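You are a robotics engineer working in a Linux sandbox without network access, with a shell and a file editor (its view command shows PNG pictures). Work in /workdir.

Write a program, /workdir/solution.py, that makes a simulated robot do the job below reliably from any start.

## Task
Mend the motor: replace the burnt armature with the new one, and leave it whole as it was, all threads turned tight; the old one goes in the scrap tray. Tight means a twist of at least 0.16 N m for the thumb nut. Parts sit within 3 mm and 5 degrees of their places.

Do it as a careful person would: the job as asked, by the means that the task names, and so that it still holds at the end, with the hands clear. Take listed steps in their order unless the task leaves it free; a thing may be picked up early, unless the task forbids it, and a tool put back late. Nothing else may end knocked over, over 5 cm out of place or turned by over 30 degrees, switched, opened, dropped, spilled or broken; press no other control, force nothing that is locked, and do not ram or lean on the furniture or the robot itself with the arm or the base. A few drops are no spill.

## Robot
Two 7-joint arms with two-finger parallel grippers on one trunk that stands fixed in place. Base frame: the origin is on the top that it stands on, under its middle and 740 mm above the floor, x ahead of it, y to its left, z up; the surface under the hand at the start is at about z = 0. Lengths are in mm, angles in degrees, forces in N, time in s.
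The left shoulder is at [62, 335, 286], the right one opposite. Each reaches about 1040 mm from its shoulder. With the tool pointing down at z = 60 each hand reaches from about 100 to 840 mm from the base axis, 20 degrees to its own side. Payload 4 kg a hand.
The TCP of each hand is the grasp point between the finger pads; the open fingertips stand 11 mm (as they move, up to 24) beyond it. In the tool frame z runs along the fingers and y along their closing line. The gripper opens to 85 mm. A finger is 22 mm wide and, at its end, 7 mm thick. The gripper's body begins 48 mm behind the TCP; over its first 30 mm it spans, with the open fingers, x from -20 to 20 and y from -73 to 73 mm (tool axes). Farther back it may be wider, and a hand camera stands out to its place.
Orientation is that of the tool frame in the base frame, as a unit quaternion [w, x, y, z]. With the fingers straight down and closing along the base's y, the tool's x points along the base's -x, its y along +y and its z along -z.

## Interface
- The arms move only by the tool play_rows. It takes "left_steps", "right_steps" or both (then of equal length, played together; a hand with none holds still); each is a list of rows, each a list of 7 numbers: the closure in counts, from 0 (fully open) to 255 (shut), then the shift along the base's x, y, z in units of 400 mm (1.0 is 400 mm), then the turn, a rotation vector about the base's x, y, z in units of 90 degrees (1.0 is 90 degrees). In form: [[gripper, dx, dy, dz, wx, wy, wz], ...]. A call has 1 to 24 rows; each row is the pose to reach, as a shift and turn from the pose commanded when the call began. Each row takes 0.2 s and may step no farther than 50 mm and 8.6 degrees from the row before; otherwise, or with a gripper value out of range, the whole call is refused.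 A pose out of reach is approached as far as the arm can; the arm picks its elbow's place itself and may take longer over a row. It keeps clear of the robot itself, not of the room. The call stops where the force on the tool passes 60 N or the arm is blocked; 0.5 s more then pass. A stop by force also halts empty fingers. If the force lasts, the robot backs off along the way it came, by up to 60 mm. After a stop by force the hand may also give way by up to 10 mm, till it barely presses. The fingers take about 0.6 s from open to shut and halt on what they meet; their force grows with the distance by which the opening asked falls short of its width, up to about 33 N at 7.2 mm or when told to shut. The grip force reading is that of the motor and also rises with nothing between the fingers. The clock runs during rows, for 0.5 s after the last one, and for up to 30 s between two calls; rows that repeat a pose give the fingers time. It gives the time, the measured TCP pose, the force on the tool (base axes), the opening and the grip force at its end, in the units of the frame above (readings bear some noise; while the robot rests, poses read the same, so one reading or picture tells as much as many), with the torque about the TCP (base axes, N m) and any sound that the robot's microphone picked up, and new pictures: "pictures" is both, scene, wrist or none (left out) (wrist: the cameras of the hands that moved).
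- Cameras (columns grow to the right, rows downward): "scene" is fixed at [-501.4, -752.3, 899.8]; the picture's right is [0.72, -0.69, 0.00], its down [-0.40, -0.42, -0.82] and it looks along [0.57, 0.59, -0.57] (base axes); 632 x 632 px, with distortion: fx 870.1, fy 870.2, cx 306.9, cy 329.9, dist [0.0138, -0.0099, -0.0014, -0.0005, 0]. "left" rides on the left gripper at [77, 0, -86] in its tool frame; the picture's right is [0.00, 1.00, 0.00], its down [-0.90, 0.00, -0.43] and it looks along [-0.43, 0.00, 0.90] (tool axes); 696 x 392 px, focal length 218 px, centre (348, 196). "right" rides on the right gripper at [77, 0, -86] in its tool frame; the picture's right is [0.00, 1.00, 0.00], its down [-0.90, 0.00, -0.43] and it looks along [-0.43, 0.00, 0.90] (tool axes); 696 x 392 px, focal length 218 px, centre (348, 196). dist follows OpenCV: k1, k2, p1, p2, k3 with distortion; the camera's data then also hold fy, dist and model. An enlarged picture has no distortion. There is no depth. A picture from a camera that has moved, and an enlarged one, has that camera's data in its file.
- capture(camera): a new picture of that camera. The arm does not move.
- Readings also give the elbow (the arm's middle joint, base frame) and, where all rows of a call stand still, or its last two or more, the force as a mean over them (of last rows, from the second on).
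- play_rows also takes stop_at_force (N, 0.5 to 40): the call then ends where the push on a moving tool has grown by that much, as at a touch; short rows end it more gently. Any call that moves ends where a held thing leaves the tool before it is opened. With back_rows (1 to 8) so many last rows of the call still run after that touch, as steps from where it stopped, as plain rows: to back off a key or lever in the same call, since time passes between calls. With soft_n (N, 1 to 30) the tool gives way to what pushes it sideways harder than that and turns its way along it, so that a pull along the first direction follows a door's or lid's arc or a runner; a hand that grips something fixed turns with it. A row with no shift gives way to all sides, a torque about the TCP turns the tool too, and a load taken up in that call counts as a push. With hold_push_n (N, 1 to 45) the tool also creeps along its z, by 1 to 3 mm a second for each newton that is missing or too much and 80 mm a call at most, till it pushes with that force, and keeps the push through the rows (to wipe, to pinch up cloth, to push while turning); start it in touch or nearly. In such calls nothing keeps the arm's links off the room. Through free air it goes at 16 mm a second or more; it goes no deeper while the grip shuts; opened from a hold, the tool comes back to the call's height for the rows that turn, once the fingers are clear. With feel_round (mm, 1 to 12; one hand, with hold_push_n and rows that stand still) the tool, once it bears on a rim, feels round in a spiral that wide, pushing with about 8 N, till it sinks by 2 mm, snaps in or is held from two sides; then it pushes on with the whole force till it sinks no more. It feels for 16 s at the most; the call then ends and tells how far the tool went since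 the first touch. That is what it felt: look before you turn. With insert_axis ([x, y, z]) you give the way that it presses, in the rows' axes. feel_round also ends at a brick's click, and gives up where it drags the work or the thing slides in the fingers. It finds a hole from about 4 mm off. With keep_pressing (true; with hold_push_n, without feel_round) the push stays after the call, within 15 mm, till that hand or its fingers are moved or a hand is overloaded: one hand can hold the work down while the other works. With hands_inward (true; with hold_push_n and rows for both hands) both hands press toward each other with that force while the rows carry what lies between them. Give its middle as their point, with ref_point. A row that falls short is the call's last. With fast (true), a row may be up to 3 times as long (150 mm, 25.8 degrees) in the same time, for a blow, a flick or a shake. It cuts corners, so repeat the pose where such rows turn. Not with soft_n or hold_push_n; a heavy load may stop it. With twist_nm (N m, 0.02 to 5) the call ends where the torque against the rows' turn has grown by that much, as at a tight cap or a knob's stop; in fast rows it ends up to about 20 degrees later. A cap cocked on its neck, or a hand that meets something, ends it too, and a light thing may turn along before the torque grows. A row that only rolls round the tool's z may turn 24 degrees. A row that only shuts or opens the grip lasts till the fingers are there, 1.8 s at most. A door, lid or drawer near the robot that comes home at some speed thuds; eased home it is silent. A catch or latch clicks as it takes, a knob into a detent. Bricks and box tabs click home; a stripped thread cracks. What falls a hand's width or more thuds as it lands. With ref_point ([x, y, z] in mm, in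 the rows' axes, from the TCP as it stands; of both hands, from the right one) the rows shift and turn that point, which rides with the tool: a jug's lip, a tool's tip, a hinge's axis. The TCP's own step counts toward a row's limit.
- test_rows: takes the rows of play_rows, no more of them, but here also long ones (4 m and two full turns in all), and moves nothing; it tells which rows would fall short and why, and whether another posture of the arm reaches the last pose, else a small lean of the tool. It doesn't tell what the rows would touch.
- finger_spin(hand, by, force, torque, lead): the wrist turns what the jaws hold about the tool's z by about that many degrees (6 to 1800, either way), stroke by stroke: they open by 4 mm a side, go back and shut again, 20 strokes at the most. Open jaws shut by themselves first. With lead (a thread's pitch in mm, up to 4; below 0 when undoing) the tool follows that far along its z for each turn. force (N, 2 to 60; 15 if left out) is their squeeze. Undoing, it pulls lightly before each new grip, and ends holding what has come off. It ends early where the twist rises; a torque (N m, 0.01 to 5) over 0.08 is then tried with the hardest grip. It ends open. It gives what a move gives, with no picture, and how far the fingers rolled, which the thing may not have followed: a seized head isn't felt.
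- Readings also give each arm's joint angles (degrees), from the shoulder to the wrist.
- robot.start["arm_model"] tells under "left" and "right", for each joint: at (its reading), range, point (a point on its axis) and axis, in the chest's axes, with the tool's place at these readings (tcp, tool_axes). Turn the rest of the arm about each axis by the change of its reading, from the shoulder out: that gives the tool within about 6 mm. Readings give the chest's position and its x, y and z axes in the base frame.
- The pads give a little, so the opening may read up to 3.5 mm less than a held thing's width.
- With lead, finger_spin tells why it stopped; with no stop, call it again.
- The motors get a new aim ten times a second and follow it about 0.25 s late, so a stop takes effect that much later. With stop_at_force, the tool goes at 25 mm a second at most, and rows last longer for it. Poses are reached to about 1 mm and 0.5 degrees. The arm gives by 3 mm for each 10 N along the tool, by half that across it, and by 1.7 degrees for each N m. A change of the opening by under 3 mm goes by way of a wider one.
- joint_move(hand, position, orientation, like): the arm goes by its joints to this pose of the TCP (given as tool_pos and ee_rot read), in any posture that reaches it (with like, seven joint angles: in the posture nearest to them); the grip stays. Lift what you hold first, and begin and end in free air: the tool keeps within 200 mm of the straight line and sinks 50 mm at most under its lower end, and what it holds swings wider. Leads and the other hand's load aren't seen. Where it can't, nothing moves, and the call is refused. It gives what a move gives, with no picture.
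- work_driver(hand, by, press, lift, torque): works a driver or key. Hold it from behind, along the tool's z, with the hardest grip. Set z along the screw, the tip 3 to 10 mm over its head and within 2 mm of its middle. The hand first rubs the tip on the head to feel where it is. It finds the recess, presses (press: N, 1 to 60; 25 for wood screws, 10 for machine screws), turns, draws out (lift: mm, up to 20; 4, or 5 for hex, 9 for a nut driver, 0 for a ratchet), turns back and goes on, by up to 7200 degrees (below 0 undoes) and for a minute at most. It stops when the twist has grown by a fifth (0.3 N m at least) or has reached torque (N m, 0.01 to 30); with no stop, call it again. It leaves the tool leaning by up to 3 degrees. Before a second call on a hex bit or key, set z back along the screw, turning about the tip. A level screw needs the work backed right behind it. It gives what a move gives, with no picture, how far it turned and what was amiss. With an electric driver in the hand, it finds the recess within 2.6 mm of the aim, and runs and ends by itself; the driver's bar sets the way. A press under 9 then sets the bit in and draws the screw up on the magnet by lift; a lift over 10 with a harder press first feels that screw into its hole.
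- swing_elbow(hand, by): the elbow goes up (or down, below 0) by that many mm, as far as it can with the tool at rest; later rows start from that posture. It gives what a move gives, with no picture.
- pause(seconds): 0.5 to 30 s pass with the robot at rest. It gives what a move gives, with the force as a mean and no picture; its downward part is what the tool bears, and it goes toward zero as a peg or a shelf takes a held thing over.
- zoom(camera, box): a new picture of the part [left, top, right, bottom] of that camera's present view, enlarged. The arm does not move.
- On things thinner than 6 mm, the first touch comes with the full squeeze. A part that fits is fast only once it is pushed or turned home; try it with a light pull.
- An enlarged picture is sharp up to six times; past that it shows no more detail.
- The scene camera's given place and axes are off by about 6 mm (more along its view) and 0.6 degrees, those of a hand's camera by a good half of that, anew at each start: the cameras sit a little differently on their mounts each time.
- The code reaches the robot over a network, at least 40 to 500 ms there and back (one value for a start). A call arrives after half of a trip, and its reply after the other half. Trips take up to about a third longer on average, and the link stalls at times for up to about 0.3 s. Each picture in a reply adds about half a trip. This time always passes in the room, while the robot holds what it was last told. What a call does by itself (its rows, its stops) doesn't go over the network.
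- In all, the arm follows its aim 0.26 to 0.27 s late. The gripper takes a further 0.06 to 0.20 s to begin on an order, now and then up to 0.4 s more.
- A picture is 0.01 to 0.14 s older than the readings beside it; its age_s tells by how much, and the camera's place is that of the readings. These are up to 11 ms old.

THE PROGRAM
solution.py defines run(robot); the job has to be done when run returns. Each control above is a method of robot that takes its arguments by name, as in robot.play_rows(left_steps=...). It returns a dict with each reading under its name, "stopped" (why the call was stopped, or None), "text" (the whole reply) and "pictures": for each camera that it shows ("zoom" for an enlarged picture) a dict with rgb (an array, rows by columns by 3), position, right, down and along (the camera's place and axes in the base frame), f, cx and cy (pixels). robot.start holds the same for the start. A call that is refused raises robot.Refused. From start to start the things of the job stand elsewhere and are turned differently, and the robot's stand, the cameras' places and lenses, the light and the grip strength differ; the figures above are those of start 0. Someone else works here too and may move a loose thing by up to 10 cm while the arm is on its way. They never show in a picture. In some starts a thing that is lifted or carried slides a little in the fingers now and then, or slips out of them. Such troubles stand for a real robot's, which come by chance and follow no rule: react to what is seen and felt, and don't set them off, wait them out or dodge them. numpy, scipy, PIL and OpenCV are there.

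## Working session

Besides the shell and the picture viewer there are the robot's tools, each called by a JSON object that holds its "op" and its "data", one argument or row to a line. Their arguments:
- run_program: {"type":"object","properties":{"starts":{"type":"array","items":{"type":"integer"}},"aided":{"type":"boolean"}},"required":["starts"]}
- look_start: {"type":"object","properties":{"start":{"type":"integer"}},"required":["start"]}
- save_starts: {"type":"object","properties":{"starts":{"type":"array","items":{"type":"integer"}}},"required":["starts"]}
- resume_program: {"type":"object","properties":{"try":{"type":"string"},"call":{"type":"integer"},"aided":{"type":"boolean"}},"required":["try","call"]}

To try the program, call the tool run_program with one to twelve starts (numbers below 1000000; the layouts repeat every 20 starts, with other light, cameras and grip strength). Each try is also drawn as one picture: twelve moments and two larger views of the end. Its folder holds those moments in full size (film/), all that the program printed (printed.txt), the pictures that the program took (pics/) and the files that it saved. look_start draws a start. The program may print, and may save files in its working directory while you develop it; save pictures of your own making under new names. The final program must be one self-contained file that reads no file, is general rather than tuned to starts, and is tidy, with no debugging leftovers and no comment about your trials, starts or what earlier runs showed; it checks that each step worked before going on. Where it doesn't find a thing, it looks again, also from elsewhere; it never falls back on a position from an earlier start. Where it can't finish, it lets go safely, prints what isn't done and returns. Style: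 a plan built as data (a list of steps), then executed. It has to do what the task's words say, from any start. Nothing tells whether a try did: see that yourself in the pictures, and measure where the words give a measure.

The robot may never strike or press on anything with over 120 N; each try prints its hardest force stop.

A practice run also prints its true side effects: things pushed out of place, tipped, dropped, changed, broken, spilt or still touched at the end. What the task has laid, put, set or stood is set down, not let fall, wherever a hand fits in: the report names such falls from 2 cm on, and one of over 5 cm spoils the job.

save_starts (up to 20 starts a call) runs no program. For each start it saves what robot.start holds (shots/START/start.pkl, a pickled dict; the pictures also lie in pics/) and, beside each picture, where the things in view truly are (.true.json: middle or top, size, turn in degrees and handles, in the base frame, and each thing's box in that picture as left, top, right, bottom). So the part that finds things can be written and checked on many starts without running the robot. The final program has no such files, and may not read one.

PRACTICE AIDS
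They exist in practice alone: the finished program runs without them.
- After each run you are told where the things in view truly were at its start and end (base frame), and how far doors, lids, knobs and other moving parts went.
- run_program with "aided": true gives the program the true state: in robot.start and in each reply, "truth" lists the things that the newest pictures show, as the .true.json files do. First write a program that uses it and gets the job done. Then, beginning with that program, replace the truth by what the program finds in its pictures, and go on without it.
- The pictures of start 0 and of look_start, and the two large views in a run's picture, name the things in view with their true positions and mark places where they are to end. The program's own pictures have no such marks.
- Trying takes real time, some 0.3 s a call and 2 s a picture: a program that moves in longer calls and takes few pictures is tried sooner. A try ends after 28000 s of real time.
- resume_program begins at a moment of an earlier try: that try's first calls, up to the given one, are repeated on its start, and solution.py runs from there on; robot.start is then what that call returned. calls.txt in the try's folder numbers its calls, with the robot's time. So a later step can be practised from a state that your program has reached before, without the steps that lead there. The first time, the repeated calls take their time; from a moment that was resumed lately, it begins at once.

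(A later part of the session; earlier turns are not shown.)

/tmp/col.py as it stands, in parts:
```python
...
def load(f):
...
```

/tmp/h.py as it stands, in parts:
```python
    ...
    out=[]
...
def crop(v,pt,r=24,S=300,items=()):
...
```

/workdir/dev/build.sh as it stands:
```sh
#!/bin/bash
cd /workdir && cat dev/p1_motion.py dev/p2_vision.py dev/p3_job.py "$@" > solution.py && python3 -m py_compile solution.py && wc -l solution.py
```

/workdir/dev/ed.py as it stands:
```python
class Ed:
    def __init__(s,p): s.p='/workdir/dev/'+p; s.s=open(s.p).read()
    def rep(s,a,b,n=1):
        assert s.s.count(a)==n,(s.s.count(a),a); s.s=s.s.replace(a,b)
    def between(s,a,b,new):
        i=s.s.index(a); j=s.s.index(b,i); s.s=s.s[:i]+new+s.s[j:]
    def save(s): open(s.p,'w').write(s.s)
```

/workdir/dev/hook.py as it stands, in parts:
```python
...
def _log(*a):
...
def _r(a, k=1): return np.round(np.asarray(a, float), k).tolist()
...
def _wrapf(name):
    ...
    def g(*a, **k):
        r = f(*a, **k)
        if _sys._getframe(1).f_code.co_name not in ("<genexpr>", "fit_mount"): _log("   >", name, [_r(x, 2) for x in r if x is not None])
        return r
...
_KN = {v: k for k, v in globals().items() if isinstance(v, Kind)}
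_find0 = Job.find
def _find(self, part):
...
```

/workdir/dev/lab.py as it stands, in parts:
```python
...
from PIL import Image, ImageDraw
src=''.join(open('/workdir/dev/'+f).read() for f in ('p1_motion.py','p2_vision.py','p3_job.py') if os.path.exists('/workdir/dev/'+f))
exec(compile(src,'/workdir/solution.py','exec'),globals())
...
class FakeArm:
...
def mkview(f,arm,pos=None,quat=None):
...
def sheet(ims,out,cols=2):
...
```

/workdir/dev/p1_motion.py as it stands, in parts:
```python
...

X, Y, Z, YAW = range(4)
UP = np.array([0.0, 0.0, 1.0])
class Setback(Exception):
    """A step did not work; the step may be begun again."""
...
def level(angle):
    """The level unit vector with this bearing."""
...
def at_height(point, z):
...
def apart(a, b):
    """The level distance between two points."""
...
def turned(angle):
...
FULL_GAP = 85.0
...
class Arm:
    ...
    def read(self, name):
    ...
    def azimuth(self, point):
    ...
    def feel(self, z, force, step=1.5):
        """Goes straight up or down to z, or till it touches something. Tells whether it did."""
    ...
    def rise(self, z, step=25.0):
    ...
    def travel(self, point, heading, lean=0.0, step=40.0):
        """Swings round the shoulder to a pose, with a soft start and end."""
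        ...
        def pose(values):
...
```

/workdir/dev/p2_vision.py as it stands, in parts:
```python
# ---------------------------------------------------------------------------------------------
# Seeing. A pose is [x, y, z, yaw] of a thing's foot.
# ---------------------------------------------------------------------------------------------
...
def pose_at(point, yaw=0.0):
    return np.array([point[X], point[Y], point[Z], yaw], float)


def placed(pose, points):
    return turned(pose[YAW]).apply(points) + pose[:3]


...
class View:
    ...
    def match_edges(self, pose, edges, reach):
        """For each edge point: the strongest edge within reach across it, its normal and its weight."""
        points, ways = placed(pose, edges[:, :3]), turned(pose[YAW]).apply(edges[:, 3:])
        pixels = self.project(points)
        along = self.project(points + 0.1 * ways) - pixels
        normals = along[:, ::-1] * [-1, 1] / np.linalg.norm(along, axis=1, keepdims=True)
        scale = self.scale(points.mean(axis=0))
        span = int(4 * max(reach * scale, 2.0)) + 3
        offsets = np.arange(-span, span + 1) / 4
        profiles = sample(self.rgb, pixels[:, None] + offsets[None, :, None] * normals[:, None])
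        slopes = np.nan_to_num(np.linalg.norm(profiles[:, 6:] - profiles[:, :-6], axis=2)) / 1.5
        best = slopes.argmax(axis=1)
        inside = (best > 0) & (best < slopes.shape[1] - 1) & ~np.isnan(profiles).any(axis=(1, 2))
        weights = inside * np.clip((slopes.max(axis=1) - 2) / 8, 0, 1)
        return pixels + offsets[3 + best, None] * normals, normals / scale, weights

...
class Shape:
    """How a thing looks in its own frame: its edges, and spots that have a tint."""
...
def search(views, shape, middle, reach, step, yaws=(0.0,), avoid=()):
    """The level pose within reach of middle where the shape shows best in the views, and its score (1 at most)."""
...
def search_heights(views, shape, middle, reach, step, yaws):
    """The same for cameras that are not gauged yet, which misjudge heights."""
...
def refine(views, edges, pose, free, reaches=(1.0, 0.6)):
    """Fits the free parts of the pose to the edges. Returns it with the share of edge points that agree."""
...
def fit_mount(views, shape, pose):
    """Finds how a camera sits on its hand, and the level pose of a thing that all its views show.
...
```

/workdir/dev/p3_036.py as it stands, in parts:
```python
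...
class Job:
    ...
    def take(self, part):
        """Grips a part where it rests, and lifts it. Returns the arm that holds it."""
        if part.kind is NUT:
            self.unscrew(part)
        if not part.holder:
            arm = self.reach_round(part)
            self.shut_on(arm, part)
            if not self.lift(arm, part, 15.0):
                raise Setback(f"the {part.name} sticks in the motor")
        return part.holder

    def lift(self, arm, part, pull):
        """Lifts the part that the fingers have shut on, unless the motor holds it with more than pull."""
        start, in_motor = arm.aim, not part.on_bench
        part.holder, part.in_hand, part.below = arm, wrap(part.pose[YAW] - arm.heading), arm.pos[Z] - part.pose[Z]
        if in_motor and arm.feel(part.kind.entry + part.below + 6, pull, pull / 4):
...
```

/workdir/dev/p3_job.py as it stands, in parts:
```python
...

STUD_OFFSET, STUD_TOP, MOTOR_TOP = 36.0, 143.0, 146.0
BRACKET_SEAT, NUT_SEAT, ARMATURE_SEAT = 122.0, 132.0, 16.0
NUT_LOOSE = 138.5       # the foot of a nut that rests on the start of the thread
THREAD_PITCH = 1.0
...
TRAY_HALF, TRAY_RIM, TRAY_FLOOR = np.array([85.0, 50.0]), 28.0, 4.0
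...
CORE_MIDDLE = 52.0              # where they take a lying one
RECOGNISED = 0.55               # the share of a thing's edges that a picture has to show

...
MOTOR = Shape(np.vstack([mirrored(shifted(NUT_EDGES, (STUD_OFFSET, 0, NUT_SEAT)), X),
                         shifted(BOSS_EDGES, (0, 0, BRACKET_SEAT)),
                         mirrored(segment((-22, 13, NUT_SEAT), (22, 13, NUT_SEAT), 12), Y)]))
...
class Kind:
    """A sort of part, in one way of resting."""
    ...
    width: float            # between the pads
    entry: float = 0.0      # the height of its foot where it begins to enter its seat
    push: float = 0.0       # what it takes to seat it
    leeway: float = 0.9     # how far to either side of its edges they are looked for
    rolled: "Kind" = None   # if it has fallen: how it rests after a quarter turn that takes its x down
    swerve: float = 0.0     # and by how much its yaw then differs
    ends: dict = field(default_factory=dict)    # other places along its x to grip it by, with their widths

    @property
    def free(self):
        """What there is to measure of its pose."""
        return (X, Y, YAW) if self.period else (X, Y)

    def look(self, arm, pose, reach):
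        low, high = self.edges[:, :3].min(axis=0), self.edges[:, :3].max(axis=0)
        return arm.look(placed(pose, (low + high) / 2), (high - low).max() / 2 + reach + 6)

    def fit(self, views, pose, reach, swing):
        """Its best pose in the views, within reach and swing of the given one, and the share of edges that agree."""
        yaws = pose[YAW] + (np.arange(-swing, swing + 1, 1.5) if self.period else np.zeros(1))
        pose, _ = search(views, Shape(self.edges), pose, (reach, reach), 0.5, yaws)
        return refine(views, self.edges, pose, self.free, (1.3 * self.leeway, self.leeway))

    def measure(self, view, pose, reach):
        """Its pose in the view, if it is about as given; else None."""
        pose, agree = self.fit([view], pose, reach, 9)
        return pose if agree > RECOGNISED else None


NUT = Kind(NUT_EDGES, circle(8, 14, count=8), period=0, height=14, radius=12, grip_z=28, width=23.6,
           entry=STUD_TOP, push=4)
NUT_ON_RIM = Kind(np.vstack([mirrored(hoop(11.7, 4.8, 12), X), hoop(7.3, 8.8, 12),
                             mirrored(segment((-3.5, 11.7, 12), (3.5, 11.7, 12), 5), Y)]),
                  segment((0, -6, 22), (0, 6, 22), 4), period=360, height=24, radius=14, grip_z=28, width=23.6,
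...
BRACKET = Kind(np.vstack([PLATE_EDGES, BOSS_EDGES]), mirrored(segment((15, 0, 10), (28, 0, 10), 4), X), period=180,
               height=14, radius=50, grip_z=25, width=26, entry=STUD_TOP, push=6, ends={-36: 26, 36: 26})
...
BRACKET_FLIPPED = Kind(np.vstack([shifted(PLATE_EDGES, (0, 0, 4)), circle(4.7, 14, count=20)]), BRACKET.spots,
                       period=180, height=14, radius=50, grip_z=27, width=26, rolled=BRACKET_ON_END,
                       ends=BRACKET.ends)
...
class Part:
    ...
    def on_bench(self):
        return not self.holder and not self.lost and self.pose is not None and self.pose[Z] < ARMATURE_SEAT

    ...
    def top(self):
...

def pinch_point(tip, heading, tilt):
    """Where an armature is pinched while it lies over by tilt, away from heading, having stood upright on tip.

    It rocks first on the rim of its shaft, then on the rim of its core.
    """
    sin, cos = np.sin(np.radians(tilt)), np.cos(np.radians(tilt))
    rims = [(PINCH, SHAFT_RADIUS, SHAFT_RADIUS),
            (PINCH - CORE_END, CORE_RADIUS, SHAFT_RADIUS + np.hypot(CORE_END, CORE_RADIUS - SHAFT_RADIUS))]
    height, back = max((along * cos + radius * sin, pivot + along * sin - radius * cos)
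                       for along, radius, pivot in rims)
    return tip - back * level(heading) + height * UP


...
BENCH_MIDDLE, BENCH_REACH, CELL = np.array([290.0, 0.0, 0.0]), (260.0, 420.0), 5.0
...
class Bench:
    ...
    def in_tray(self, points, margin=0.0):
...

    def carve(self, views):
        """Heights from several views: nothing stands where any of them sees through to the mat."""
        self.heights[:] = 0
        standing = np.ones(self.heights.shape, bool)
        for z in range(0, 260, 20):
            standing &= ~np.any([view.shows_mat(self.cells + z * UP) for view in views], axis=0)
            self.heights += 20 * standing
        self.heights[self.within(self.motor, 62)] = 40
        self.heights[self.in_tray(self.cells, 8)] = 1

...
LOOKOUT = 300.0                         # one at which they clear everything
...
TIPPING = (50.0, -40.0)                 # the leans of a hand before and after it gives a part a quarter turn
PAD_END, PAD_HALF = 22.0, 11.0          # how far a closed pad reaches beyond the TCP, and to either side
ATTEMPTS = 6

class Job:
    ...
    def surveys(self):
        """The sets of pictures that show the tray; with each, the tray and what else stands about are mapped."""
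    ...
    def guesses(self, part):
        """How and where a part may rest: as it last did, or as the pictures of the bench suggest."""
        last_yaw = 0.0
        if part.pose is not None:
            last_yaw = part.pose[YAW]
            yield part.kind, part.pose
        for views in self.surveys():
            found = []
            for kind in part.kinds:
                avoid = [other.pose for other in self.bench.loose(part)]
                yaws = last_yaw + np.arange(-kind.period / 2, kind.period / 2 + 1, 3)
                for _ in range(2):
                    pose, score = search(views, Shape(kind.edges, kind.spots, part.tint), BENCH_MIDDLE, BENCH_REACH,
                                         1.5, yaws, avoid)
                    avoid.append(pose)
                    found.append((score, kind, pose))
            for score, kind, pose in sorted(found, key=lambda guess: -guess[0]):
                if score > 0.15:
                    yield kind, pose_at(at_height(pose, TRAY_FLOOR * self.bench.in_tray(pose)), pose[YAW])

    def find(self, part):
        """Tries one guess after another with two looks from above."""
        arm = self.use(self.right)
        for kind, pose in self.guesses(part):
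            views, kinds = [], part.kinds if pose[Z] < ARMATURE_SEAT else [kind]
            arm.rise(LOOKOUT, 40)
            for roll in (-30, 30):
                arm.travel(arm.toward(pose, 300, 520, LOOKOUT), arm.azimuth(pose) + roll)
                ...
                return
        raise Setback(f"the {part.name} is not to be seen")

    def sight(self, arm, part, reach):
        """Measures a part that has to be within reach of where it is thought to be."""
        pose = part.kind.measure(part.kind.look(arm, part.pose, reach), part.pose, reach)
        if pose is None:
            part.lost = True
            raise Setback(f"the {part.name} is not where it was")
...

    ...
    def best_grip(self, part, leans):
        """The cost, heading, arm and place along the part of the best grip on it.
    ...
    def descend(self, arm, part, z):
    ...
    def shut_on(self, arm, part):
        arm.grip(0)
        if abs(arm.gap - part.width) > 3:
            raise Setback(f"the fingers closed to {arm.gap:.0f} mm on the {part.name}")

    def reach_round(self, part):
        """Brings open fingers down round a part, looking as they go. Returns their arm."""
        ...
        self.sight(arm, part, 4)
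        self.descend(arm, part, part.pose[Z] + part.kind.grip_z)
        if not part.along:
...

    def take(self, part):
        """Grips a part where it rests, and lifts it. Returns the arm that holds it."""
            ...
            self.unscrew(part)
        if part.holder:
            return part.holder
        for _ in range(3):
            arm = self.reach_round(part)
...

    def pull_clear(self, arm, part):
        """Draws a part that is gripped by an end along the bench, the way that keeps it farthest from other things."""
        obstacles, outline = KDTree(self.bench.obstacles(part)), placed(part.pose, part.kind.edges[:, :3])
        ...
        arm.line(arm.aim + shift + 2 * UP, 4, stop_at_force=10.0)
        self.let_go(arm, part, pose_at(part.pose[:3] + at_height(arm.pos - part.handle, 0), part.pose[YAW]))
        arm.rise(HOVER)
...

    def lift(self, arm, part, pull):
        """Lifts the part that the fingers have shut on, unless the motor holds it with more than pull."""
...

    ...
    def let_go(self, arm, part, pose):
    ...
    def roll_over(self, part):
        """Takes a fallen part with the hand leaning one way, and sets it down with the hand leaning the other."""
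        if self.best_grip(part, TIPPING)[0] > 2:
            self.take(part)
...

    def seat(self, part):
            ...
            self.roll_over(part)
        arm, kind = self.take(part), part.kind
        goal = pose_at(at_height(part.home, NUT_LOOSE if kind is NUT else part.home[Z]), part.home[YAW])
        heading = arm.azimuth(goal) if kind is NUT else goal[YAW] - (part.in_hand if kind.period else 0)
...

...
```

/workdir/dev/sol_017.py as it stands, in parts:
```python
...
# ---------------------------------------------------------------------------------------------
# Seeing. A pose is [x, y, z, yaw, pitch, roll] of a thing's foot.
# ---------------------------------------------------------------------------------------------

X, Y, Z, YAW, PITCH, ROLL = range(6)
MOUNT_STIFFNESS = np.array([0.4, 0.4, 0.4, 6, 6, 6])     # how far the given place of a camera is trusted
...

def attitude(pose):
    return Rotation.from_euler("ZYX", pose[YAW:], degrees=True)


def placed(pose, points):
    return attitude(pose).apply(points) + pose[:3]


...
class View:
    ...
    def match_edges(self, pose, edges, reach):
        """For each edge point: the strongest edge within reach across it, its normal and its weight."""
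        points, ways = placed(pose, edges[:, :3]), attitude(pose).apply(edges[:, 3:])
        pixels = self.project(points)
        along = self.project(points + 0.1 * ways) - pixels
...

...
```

View /tmp/a.png

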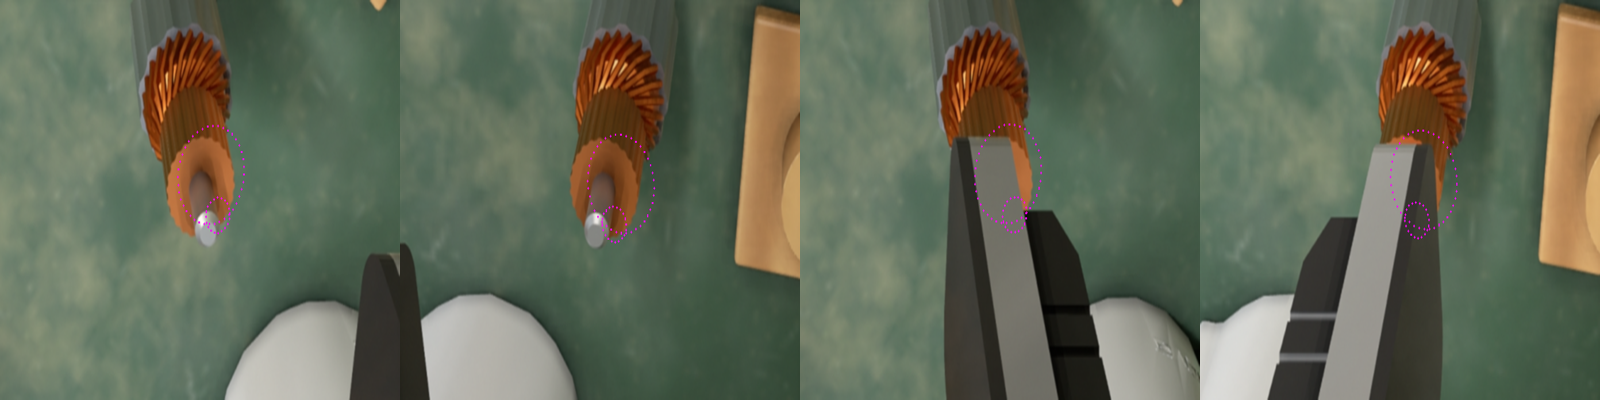

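```bash
cd /workdir && python3 - <<'E'
import sys; sys.path.insert(0,'dev')
from ed import Ed
e=Ed('p3_job.py')
e.between('''            views, kinds = [], part.kinds''','''            pose, agree, kind = max(''','''            views, kinds = [], part.kinds if pose[Z] < ARMATURE_SEAT else [kind]
            arm.rise(LOOKOUT, 40)
            arm.opening, out = FULL_GAP, apart(pose, arm.shoulder)
            for heading in arm.azimuth(pose) + np.array([-30, 30]):
                arm.travel(at_height(pose[:3] + (np.clip(out, 290, 520) - out) * level(heading), LOOKOUT), heading)
                views.append(kind.look(arm, pose, 12))
''')
e.save()
E
python3 - <<'E'
import json,glob
for f in sorted(glob.glob('/workdir/runs/041_start105/pics/*zoom.json'))[18:]:
    j=json.load(open(f)); print(f[-13:-10],[round(x) for x in j['position']],end='; ')
E
```

```text
066 [246, -58, 277]; 104 [322, -46, 278]; 112 [250, 19, 278]; 149 [257, 127, 388]; 151 [184, 151, 388]; 155 [385, -249, 428]; 157 [329, -50, 428]; 160 [329, 148, 428]; 162 [378, 130, 387]; 164 [311, 169, 386]; 166 [199, 114, 278]; 170 [199, 117, 256]; 172 [200, 117, 235]; 188 [256, 89, 386]; 190 [188, 115, 388]; 194 [386, -250, 427]; 196 [329, -51, 427]; 198 [330, 147, 427]; 201 [332, -28, 388]; 203 [273, 18, 388]; 205 [328, -80, 387]; 207 [272, -29, 387]; 211 [384, -250, 428]; 213 [329, -52, 427]; 215 [328, 150, 428]; 218 [200, 117, 277]; 221 [199, 116, 253]; 223 [200, 116, 215]; 230 [162, 240, 384]; 232 [163, 241, 273]; 234 [162, 241, 236]; 245 [253, 224, 387]; 247 [179, 245, 388]; 253 [210, -254, 275]; 256 [210, -254, 237]; 258 [211, -254, 199]; 263 [199, -37, 360]; 275 [199, -36, 276]; 280 [321, -6, 277]; 285 [321, -6, 134]; 289 [336, -29, 388]; 291 [275, 16, 387]; 293 [322, -8, 276]; 297 [322, -7, 134]; 301 [336, -29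, 388]; 304 [275, 16, 388]; 308 [386, -249, 427]; 310 [329, -51, 425]; 312 [330, 150, 428]; 315 [335, -30, 387]; 317 [275, 17, 388]; 319 [336, -29, 387]; 321 [274, 18, 387]; 324 [110, 60, 388]; 326 [35, 64, 387]; 328 [282, 80, 387]; 330 [212, 112, 387]; 333 [259, 223, 387]; 335 [185, 243, 388]; 338 [252, 224, 387]; 340 [178, 245, 387]; 343 [323, -41, 388]; 345 [262, 7, 388]; 347 [308, -54, 387]; 349 [246, -9, 387]; 351 [306, 190, 427]; 353 [395, 29, 427]; 355 [406, -139, 428]; 357 [415, -331, 427]; 360 [335, -27, 387]; 362 [274, 19, 387]; 364 [477, 83, 387]; 366 [418, 134, 388]; 368 [536, -17, 387]; 370 [488, 43, 387]; 373 [336, -29, 389]; 375 [275, 19, 387]; 378 [551, -57, 387]; 380 [508, 8, 388]; 382 [530, -12, 387]; 385 [483, 48, 388]; 387 [482, 77, 388]; 389 [426, 128, 387]; 391 [184, 244, 388]; 393 [108, 255, 387]; 395 [276, -101, 426]; 397 [245, 40, 427]; 399 [226, 198, 428]; 402 [336, -29, 388]; 404 [275, 17, 387]; 406 [321, -7, 277]; 410 [321, -8, 134]; 414 [335, -31, 387]; 416 [274, 16, 388]; 420 [385, -250, 428]; 422 [328, -51, 428]; 424 [330, 150, 427]; 427 [337, -30, 388]; 429 [276, 17, 388]; 431 [110, 64, 389]; 433 [34, 66, 387]; 436 [336, -30, 387]; 438 [275, 17, 387]; 440 [321, -8, 277]; 444 [320, -8, 133]; 448 [336, -30, 388]; 450 [275, 16, 387]; 455 [386, -251, 428]; 457 [330, -50, 427]; 459 [329, 152, 426]; 461 [338, -31, 389]; 463 [275, 17, 387]; 465 [335, -29, 388]; 467 [274, 17, 387]; 469 [110, 67, 387]; 471 [34, 67, 387]; 474 [285, 86, 388]; 476 [212, 116, 387]; 479 [320, 196, 386]; 481 [248, 225, 388]; 484 [77, 257, 388]; 486 [0, 254, 387]; 489 [324, -40, 386]; 491 [261, 7, 387]; 493 [321, -7, 277]; 497 [321, -7, 134]; 501 [336, -29, 387]; 503 [276, 17, 388]; 506 [321, -6, 277]; 510 [320, -8, 133]; 
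```

```bash
cd /workdir && cat >> dev/h.py <<'E'
def plainrun(run):
    """views of a run without the hook; mount refitted from the gauge pictures"""
    fs=sorted(glob.glob(f'/workdir/runs/{run}/pics/*zoom.png')); A=FakeArm(); vs={int(f[-12:-9]):mkview(f,A) for f in fs}
    for n,v in vs.items(): v.n=n
    g=list(vs.values())[8:13]; pose,_=search_heights(list(vs.values())[:3],MOTOR,BENCH_MIDDLE,BENCH_REACH,2.0,np.arange(0,180,4))
    A.mount,_,ag=fit_mount(g,MOTOR,pose_at(at_height(pose,0),pose[YAW])); return vs
E
cat > /tmp/a.py <<'E'
exec(open('/workdir/dev/h.py').read())
vs=plainrun('041_start105'); ims=[]
for n in (289,291,280,285):
    ims.append(crop(vs[n],(266,-60,12),65,400,[(pose_at([266,-60,0],-47),BRACKET.edges)]))
sheet(ims,'/tmp/a.png',4)
for k in (BRACKET,BRACKET_FLIPPED): print(k.fit([vs[289],vs[291]],pose_at([266,-60,0],-47),12,20))
E
python3 /tmp/a.py
```

```text
(array([265.18, -59.53,   0.  , -43.48]), 0.3377659574468085)
(array([265.2 , -59.36,   0.  , -44.9 ]), 0.1693548387096774)
```

View /tmp/a.png

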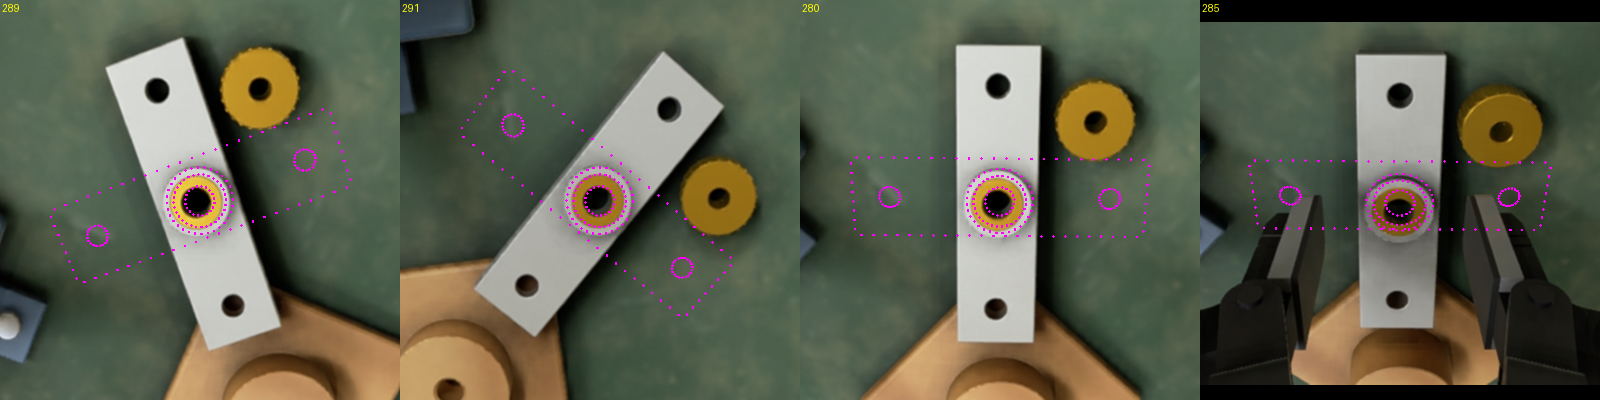

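```bash
cd /workdir && python3 - <<'E'
import sys; sys.path.insert(0,'dev')
from ed import Ed
e=Ed('p1_motion.py')
e.rep("X, Y, Z, YAW = range(4)","X, Y, Z, YAW, PITCH, ROLL = range(6)")
e.save()
e=Ed('p2_vision.py')
e.rep("A pose is [x, y, z, yaw] of a thing's foot.","A pose is [x, y, z, yaw, pitch, roll] of a thing's foot.")
e.rep("point[Z], yaw], float)","point[Z], yaw, 0, 0], float)")
e.rep('''def placed(pose, points):
    return turned(pose[YAW]).apply(points) + pose[:3]
''','''def attitude(pose):
    return Rotation.from_euler("ZYX", pose[YAW:], degrees=True)


def placed(pose, points):
    return attitude(pose).apply(points) + pose[:3]
''')
e.rep("turned(pose[YAW]).apply(edges[:, 3:])\n        pixels","attitude(pose).apply(edges[:, 3:])\n        pixels")
e.save()
E
cat > /tmp/a.py <<'E'
exec(open('/workdir/dev/h.py').read())
import time
vs=plainrun('041_start105'); V=[vs[289],vs[291]]
for k in (BRACKET,BRACKET_FLIPPED):
    p,a=k.fit(V,pose_at([266,-60,0],43),12,20); print(p,a)
    for z in (0,10,20):
        t=time.time()
        q,_=search(V,Shape(k.edges),at_height(p,z),(8,8),1.0,p[YAW]+np.arange(-6,7,3))
        print('  ',z,refine(V,k.edges,q,range(6),(4,3,2,1.3,k.leeway)),round(time.time()-t,2))
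E
python3 /tmp/a.py
```

```text
[265.14 -59.47   0.    43.17   0.     0.  ] 0.5877659574468085
   0 (array([264.33, -59.92,   3.72,  42.99,   6.33,   0.67]), 0.8563829787234043) 0.06
   10 (array([264.33, -59.93,   3.68,  42.99,   6.31,   0.65]), 0.848404255319149) 0.06
   20 (array([264.36, -59.92,   3.68,  43.  ,   6.17,   0.61]), 0.8377659574468085) 0.06
[264.97 -59.49   0.    43.29   0.     0.  ] 0.6088709677419355
   0 (array([264.01, -60.11,   0.09,  42.99,   6.18,   0.79]), 0.7943548387096774) 0.04
   10 (array([263.95, -60.08,   0.06,  42.99,   6.22,   1.04]), 0.7620967741935484) 0.05
   20 (array([263.94, -60.04,   0.1 ,  43.  ,   6.18,   1.19]), 0.7661290322580645) 0.05
```

```bash
cd /workdir && python3 - <<'E'
import sys; sys.path.insert(0,'dev')
from ed import Ed
e=Ed('p3_job.py')
e.rep('''    def measure(self, view, pose, reach):''','''    def fit_askew(self, views, pose):
        """The same for one that is perched on something, higher than the given pose and at any slant."""
        starts = [search(views, Shape(self.edges), pose[:3] + lift * UP, (10, 10), 1.0,
                         pose[YAW] + np.arange(-6, 7, 3))[0] for lift in (0, 10, 20)]
        return max((refine(views, self.edges, start, range(6), (4, 3, 2, 1.3 * self.leeway, self.leeway))
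                    for start in starts), key=lambda fit: fit[1])

    def measure(self, view, pose, reach):''')
e.rep("self.pose is not None and self.pose[Z] < ARMATURE_SEAT","self.pose is not None and self.top[Z] < HOUSING_TOP")
e.rep("STUD_OFFSET, STUD_TOP, MOTOR_TOP = 36.0, 143.0, 146.0\n","STUD_OFFSET, STUD_TOP, MOTOR_TOP = 36.0, 143.0, 146.0\nHOUSING_TOP = 128.0     # a part whose top is higher rests on or in the motor\n")
e.between('''    @property
    def handle(self):''','''def pinch_point''','''    @property
    def askew(self):
        return bool(self.pose[PITCH:].any())

    @property
    def handle(self):
        """Where the TCP is while it is gripped."""
        return placed(self.pose, [self.along, 0, self.kind.grip_z - PAD_MIDDLE]) + PAD_MIDDLE * UP

    def recognise(self, views, kind, near):
        """Whether the views show this part about as guessed. If so, notes how and where it rests."""
        kinds = self.kinds if near[Z] + kind.height < HOUSING_TOP else [kind]
        fits = [(*kind.fit(views, near, 12, kind.period / 2), kind) for kind in kinds]
        perched = [(*kind.fit_askew(views, pose), kind) for pose, _, kind in fits[:2]]
        fits += [(pose, agree - 0.15, kind) for pose, agree, kind in perched
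                 if (placed(pose, kind.edges[:, :3]) - kind.edges[:, :3])[:, Z].max() > near[Z] + 5]
        pose, agree, kind = max(fits, key=lambda fit: fit[1])
        tint = np.nan_to_num([self.tint(view, placed(pose, kind.spots[:, :3])[None], 1.5) for view in views])
        if min(agree, tint.mean()) < RECOGNISED:
            return False
        self.kind, self.pose, self.lost, self.barred = kind, pose, False, []
        return True


''')
e.rep("RECOGNISED = 0.55 ","PAD_END, PAD_MIDDLE = 22.0, 15.0    # how far a closed pad reaches beyond the TCP, and where it bears\nPAD_HALF = 11.0\nRECOGNISED = 0.55 ")
e.rep("PAD_END, PAD_HALF = 22.0, 11.0          # how far a closed pad reaches beyond the TCP, and to either side\n","")
e.rep("ATTEMPTS = 6","ATTEMPTS = 8")
e.between('''        last_yaw = 0.0
''','''        for views in self.surveys():
            found = []''','''        last_yaw = 0.0
        if part.pose is not None:
            last_yaw = part.pose[YAW]
            yield part.kind, self.bench.resting(part.pose) if part.top[Z] < HOUSING_TOP else part.home
''')
e.rep("yield kind, pose_at(at_height(pose, TRAY_FLOOR * self.bench.in_tray(pose)), pose[YAW])","yield kind, self.bench.resting(pose)")
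e.rep('''    def carve(self, views):''','''    def resting(self, pose):
        """The pose, set level on the mat or on the floor of the tray."""
        return pose_at(at_height(pose, TRAY_FLOOR * self.in_tray(pose)), pose[YAW])

    def carve(self, views):''')
e.between('''            views, kinds = [], part.kinds''','''        raise Setback(f"the {part.name} is not to be seen")''','''            arm.rise(LOOKOUT, 40)
            arm.opening, out, views = FULL_GAP, apart(pose, arm.shoulder), []
            for heading in arm.azimuth(pose) + np.array([-30, 30]):
                arm.travel(at_height(pose[:3] + (np.clip(out, 290, 520) - out) * level(heading), LOOKOUT), heading)
                views.append(kind.look(arm, pose, 12))
            if part.recognise(views, kind, pose):
                return
''')
e.rep('''        pose = part.kind.measure(part.kind.look(arm, part.pose, reach), part.pose, reach)
        if pose is None:
            part.lost = True''','''        pose = part.pose if part.askew else part.kind.measure(part.kind.look(arm, part.pose, reach), part.pose, reach)
        if pose is None:
            part.lost = True''')
e.rep('''        if abs(arm.gap - part.width) > 3:
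''','''        if abs(arm.gap - part.width) > 3:
            part.lost = True
''')
e.rep("self.descend(arm, part, part.pose[Z] + part.kind.grip_z)","self.descend(arm, part, part.handle[Z])")
e.between('''        if part.holder:
            return part.holder
        for _ in range(3):''','''    def pull_clear''','''        if not part.holder:
            arm = self.reach_round(part)
            self.shut_on(arm, part)
            if part.on_bench and (part.along or part.askew):
                self.pull_clear(arm, part)
                raise Setback(f"the {part.name} had to be pulled clear first")
            if not self.lift(arm, part, 15.0):
                raise Setback(f"the {part.name} sticks in the motor")
        return part.holder

''')
e.rep('''"""Draws a part that is gripped by an end along the bench, the way that keeps it farthest from other things."""''','''"""Draws a gripped part along the bench, the way that keeps it farthest from other things."""''')
e.between('''        self.let_go(arm, part, pose_at(part.pose[:3] + at_height''','''    def lift(self''','''        arm.feel(part.kind.grip_z, 3.0)
        self.let_go(arm, part, pose_at(part.pose[:3] + arm.pos - part.handle, part.pose[YAW]))

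''')
e.rep("        arm, kind = self.take(part), part.kind\n        goal","        arm, kind = self.take(part), part.kind\n        goal")
e.rep("        if self.best_grip(part, TIPPING)[0] > 2:","        if part.askew or self.best_grip(part, TIPPING)[0] > 2:")
e.save()
E
grep -n "part.home$" dev/p3_job.py
```

```text
231:                part.pose = part.home
370:            yield part.kind, self.bench.resting(part.pose) if part.top[Z] < HOUSING_TOP else part.home
```

```bash
cd /workdir && python3 - <<'E'
import sys; sys.path.insert(0,'dev')
from ed import Ed
e=Ed('p3_job.py')
e.rep("self.bench.resting(part.pose) if part.top[Z] < HOUSING_TOP else part.home","self.bench.resting(part.pose) if part.top[Z] < HOUSING_TOP else part.pose")
e.save()
e=Ed('hook.py')
e.rep('''not in ("<genexpr>", "fit_mount")''','''not in ("<genexpr>", "fit_mount", "fit_askew", "<listcomp>")''')
e.rep('''_find0 = Job.find''','''_askew0 = Kind.fit_askew
def _askew(self, views, pose):
    r = _askew0(self, views, pose); _log("   > askew", _KN[self], _r(r[0]), round(r[1], 2)); return r
Kind.fit_askew = _askew
_find0 = Job.find''')
e.save()
E
dev/build.sh dev/hook.py
```

```text
1446 solution.py
```

{"op": "run_program", "data": {
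  "starts": [100,101,102,104,105],
  "aided": true
}}

```text
start 100: the program ran to its end; ended at 930 s after 347 calls; force stops 0; side effects: none; picture: runs/042_start100/film.png
truly, at the start (base frame, mm): new armature middle [124.0, -171.0, 59.0], turned 141.0 degrees; end bracket middle [200.0, -60.0, 129.0], turned -90.0 degrees; thumb nut middle [200.0, -24.0, 139.0], turned -90.0 degrees; thumb nut middle [200.0, -96.0, 139.0], turned -90.0 degrees; burnt armature middle [200.0, -60.0, 75.0], turned -90.0 degrees; scrap tray top [188.0, 103.0, 4.0], turned 69.0 degrees; motor leaflet middle [511.0, -104.0, 133.0], turned -88.0 degrees; drill motor middle [350.0, 305.0, 53.0], turned 90.0 degrees; planet carrier middle [270.0, 265.0, 28.0], turned 140.0 degrees; scrap tray middle [188.0, 103.0, 14.0], turned 69.0 degrees; planet carrier middle [190.0, 265.0, 28.0], turned 115.0 degrees; wooden armature block middle [210.0, -215.0, 14.0], turned -90.0 degrees; wooden parts board middle [270.0, 305.0, 28.0], turned -90.0 degrees; thrust washer middle [270.0, 345.0, 27.0], turned 90.0 degrees; output spindle middle [190.0, 345.0, 43.0], turned 90.0 degrees
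truly, at the end (base frame, mm): new armature middle [200.0, -60.0, 75.0], turned 141.0 degrees; end bracket middle [201.0, -60.0, 129.0], turned -90.0 degrees; thumb nut middle [200.0, -24.0, 139.0], turned 12.0 degrees; thumb nut middle [200.0, -96.0, 139.0], turned 131.0 degrees; burnt armature middle [192.0, 88.0, 21.0], turned 72.0 degrees; scrap tray top [188.0, 103.0, 4.0], turned 69.0 degrees; gearbox leaflet middle [549.0, 480.0, 133.0], turned -90.0 degrees; drill motor middle [350.0, 305.0, 53.0], turned 90.0 degrees; thrust washer middle [270.0, 345.0, 27.0], turned 90.0 degrees; motor leaflet middle [511.0, -104.0, 133.0], turned -88.0 degrees; planet carrier middle [270.0, 265.0, 28.0], turned 140.0 degrees; wooden parts board middle [270.0, 305.0, 28.0], turned -90.0 degrees; ring gear middle [335.0, 605.0, 22.0], turned 90.0 degrees; output spindle middle [190.0, 345.0, 43.0], turned 90.0 degrees
The motor is mended.

start 101: the program ran to its end; ended at 991 s after 403 calls; force stops 0; side effects: none; picture: runs/042_start101/film.png
truly, at the start (base frame, mm): new armature middle [227.0, -288.0, 59.0], turned -142.0 degrees; end bracket middle [200.0, -60.0, 129.0], turned -90.0 degrees; thumb nut middle [200.0, -24.0, 139.0], turned -90.0 degrees; thumb nut middle [200.0, -96.0, 139.0], turned -90.0 degrees; burnt armature middle [200.0, -60.0, 75.0], turned -90.0 degrees; scrap tray top [212.0, 68.0, 4.0], turned -77.0 degrees; motor leaflet middle [522.0, -180.0, 133.0], turned -87.0 degrees; wooden armature block middle [210.0, -215.0, 14.0], turned -90.0 degrees; drill motor middle [350.0, 305.0, 53.0], turned 90.0 degrees
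truly, at the end (base frame, mm): new armature middle [200.0, -60.0, 75.0], turned -158.0 degrees; end bracket middle [201.0, -59.0, 129.0], turned -90.0 degrees; thumb nut middle [200.0, -24.0, 139.0], turned -31.0 degrees; thumb nut middle [200.0, -96.0, 139.0], turned 131.0 degrees; burnt armature middle [224.0, 67.0, 21.0], turned 104.0 degrees; scrap tray top [212.0, 68.0, 4.0], turned -77.0 degrees; gearbox leaflet middle [549.0, 480.0, 133.0], turned -90.0 degrees; drill motor middle [350.0, 305.0, 53.0], turned 90.0 degrees; motor leaflet middle [522.0, -180.0, 133.0], turned -87.0 degrees; thrust washer middle [270.0, 345.0, 27.0], turned 90.0 degrees; planet carrier middle [270.0, 265.0, 28.0], turned 140.0 degrees; wooden parts board middle [270.0, 305.0, 28.0], turned -90.0 degrees; ring gear middle [335.0, 605.0, 22.0], turned 90.0 degrees; output spindle middle [190.0, 345.0, 43.0], turned 90.0 degrees
lay the second nut aside: the second nut has slipped out of the fingers
The motor is mended.

start 102: the program ran to its end; ended at 909 s after 373 calls; force stops 0; side effects: none; picture: runs/042_start102/film.png
truly, at the start (base frame, mm): new armature middle [190.0, -197.0, 59.0], turned 88.0 degrees; end bracket middle [200.0, 40.0, 129.0], turned -90.0 degrees; thumb nut middle [200.0, 76.0, 139.0], turned -90.0 degrees; thumb nut middle [200.0, 4.0, 139.0], turned -90.0 degrees; burnt armature middle [200.0, 40.0, 75.0], turned -90.0 degrees; scrap tray top [286.0, 190.0, 4.0], turned -104.0 degrees; motor leaflet middle [535.0, 35.0, 133.0], turned -98.0 degrees; scrap tray middle [286.0, 190.0, 14.0], turned -104.0 degrees; wooden armature block middle [210.0, -115.0, 14.0], turned -90.0 degrees; drill motor middle [350.0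, 405.0, 53.0], turned 90.0 degrees; planet carrier middle [270.0, 365.0, 28.0], turned 140.0 degrees; planet carrier middle [190.0, 365.0, 28.0], turned 115.0 degrees
truly, at the end (base frame, mm): new armature middle [200.0, 40.0, 75.0], turned 73.0 degrees; end bracket middle [200.0, 41.0, 129.0], turned -90.0 degrees; thumb nut middle [200.0, 76.0, 139.0], turned 4.0 degrees; thumb nut middle [200.0, 4.0, 139.0], turned -1.0 degrees; burnt armature middle [279.0, 190.0, 21.0], turned -93.0 degrees; scrap tray top [286.0, 190.0, 4.0], turned -104.0 degrees; drill motor middle [350.0, 405.0, 53.0], turned 90.0 degrees; gearbox leaflet middle [549.0, 580.0, 133.0], turned -90.0 degrees; planet carrier middle [270.0, 365.0, 28.0], turned 140.0 degrees; thrust washer middle [270.0, 445.0, 27.0], turned 90.0 degrees; wooden parts board middle [270.0, 405.0, 28.0], turned -90.0 degrees; output spindle middle [190.0, 445.0, 43.0], turned 90.0 degrees; planet carrier middle [190.0, 365.0, 28.0], turned 115.0 degrees
The motor is mended.

start 104: the program ran to its end; ended at 1071 s after 449 calls; force stops 0; side effects: none; picture: runs/042_start104/film.png
truly, at the start (base frame, mm): new armature middle [110.0, -175.0, 59.0], turned -144.0 degrees; end bracket middle [200.0, 40.0, 129.0], turned -90.0 degrees; thumb nut middle [200.0, 76.0, 139.0], turned -90.0 degrees; thumb nut middle [200.0, 4.0, 139.0], turned -90.0 degrees; burnt armature middle [200.0, 40.0, 75.0], turned -90.0 degrees; scrap tray top [289.0, 182.0, 4.0], turned -53.0 degrees; drill motor middle [350.0, 405.0, 53.0], turned 90.0 degrees; motor leaflet middle [545.0, 77.0, 133.0], turned -97.0 degrees; scrap tray middle [289.0, 182.0, 14.0], turned -53.0 degrees; planet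 carrier middle [270.0, 365.0, 28.0], turned 140.0 degrees; planet carrier middle [190.0, 365.0, 28.0], turned 115.0 degrees; thrust washer middle [270.0, 445.0, 27.0], turned 90.0 degrees; wooden parts board middle [270.0, 405.0, 28.0], turned -90.0 degrees; output spindle middle [190.0, 445.0, 43.0], turned 90.0 degrees
truly, at the end (base frame, mm): new armature middle [200.0, 40.0, 75.0], turned -159.0 degrees; end bracket middle [201.0, 40.0, 129.0], turned -90.0 degrees; thumb nut middle [200.0, 76.0, 139.0], turned -3.0 degrees; thumb nut middle [200.0, 4.0, 139.0], turned 48.0 degrees; burnt armature middle [288.0, 174.0, 21.0], turned 139.0 degrees; scrap tray top [289.0, 182.0, 4.0], turned -53.0 degrees; drill motor middle [350.0, 405.0, 53.0], turned 90.0 degrees; gearbox leaflet middle [549.0, 580.0, 133.0], turned -90.0 degrees; planet carrier middle [270.0, 365.0, 28.0], turned 140.0 degrees; thrust washer middle [270.0, 445.0, 27.0], turned 90.0 degrees; wooden parts board middle [270.0, 405.0, 28.0], turned -90.0 degrees; output spindle middle [190.0, 445.0, 43.0], turned 90.0 degrees; motor leaflet middle [545.0, 77.0, 133.0], turned -97.0 degrees; planet carrier middle [190.0, 365.0, 28.0], turned 115.0 degrees
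lay the first nut aside: the first nut has slipped out of the fingers
The motor is mended.

start 105: the program ran to its end; ended at 994 s after 368 calls; force stops 0; side effects: none; picture: runs/042_start105/film.png
truly, at the start (base frame, mm): new armature middle [191.0, -181.0, 59.0], turned -5.0 degrees; end bracket middle [200.0, 40.0, 129.0], turned -90.0 degrees; thumb nut middle [200.0, 76.0, 139.0], turned -90.0 degrees; thumb nut middle [200.0, 4.0, 139.0], turned -90.0 degrees; burnt armature middle [200.0, 40.0, 75.0], turned -90.0 degrees; scrap tray top [221.0, 236.0, 4.0], turned -77.0 degrees; drill motor middle [350.0, 405.0, 53.0], turned 90.0 degrees; motor leaflet middle [544.0, 97.0, 133.0], turned -96.0 degrees; planet carrier middle [270.0, 365.0, 28.0], turned 140.0 degrees; gearbox leaflet middle [548.0, 580.0, 133.0], turned -90.0 degrees; thrust washer middle [270.0, 445.0, 27.0], turned 90.0 degrees; wooden armature block middle [210.0, -115.0, 14.0], turned -90.0 degrees; wooden parts board middle [270.0, 405.0, 28.0], turned -90.0 degrees; output spindle middle [190.0, 445.0, 43.0], turned 90.0 degrees; planet carrier middle [190.0, 365.0, 28.0], turned 115.0 degrees; scrap tray middle [221.0, 236.0, 14.0], turned -77.0 degrees
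truly, at the end (base frame, mm): new armature middle [200.0, 40.0, 75.0], turned -19.0 degrees; end bracket middle [200.0, 39.0, 129.0], turned -90.0 degrees; thumb nut middle [200.0, 76.0, 139.0], turned 2.0 degrees; thumb nut middle [200.0, 4.0, 139.0], turned 9.0 degrees; burnt armature middle [230.0, 234.0, 21.0], turned 94.0 degrees; scrap tray top [221.0, 236.0, 4.0], turned -77.0 degrees; drill motor middle [350.0, 405.0, 53.0], turned 90.0 degrees; gearbox leaflet middle [548.0, 580.0, 133.0], turned -90.0 degrees; planet carrier middle [270.0, 365.0, 28.0], turned 140.0 degrees; thrust washer middle [270.0, 445.0, 27.0], turned 90.0 degrees; wooden parts board middle [270.0, 405.0, 28.0], turned -90.0 degrees; motor leaflet middle [544.0, 97.0, 133.0], turned -96.0 degrees; output spindle middle [190.0, 445.0, 43.0], turned 90.0 degrees; planet carrier middle [190.0, 365.0, 28.0], turned 115.0 degrees
The motor is mended.
```

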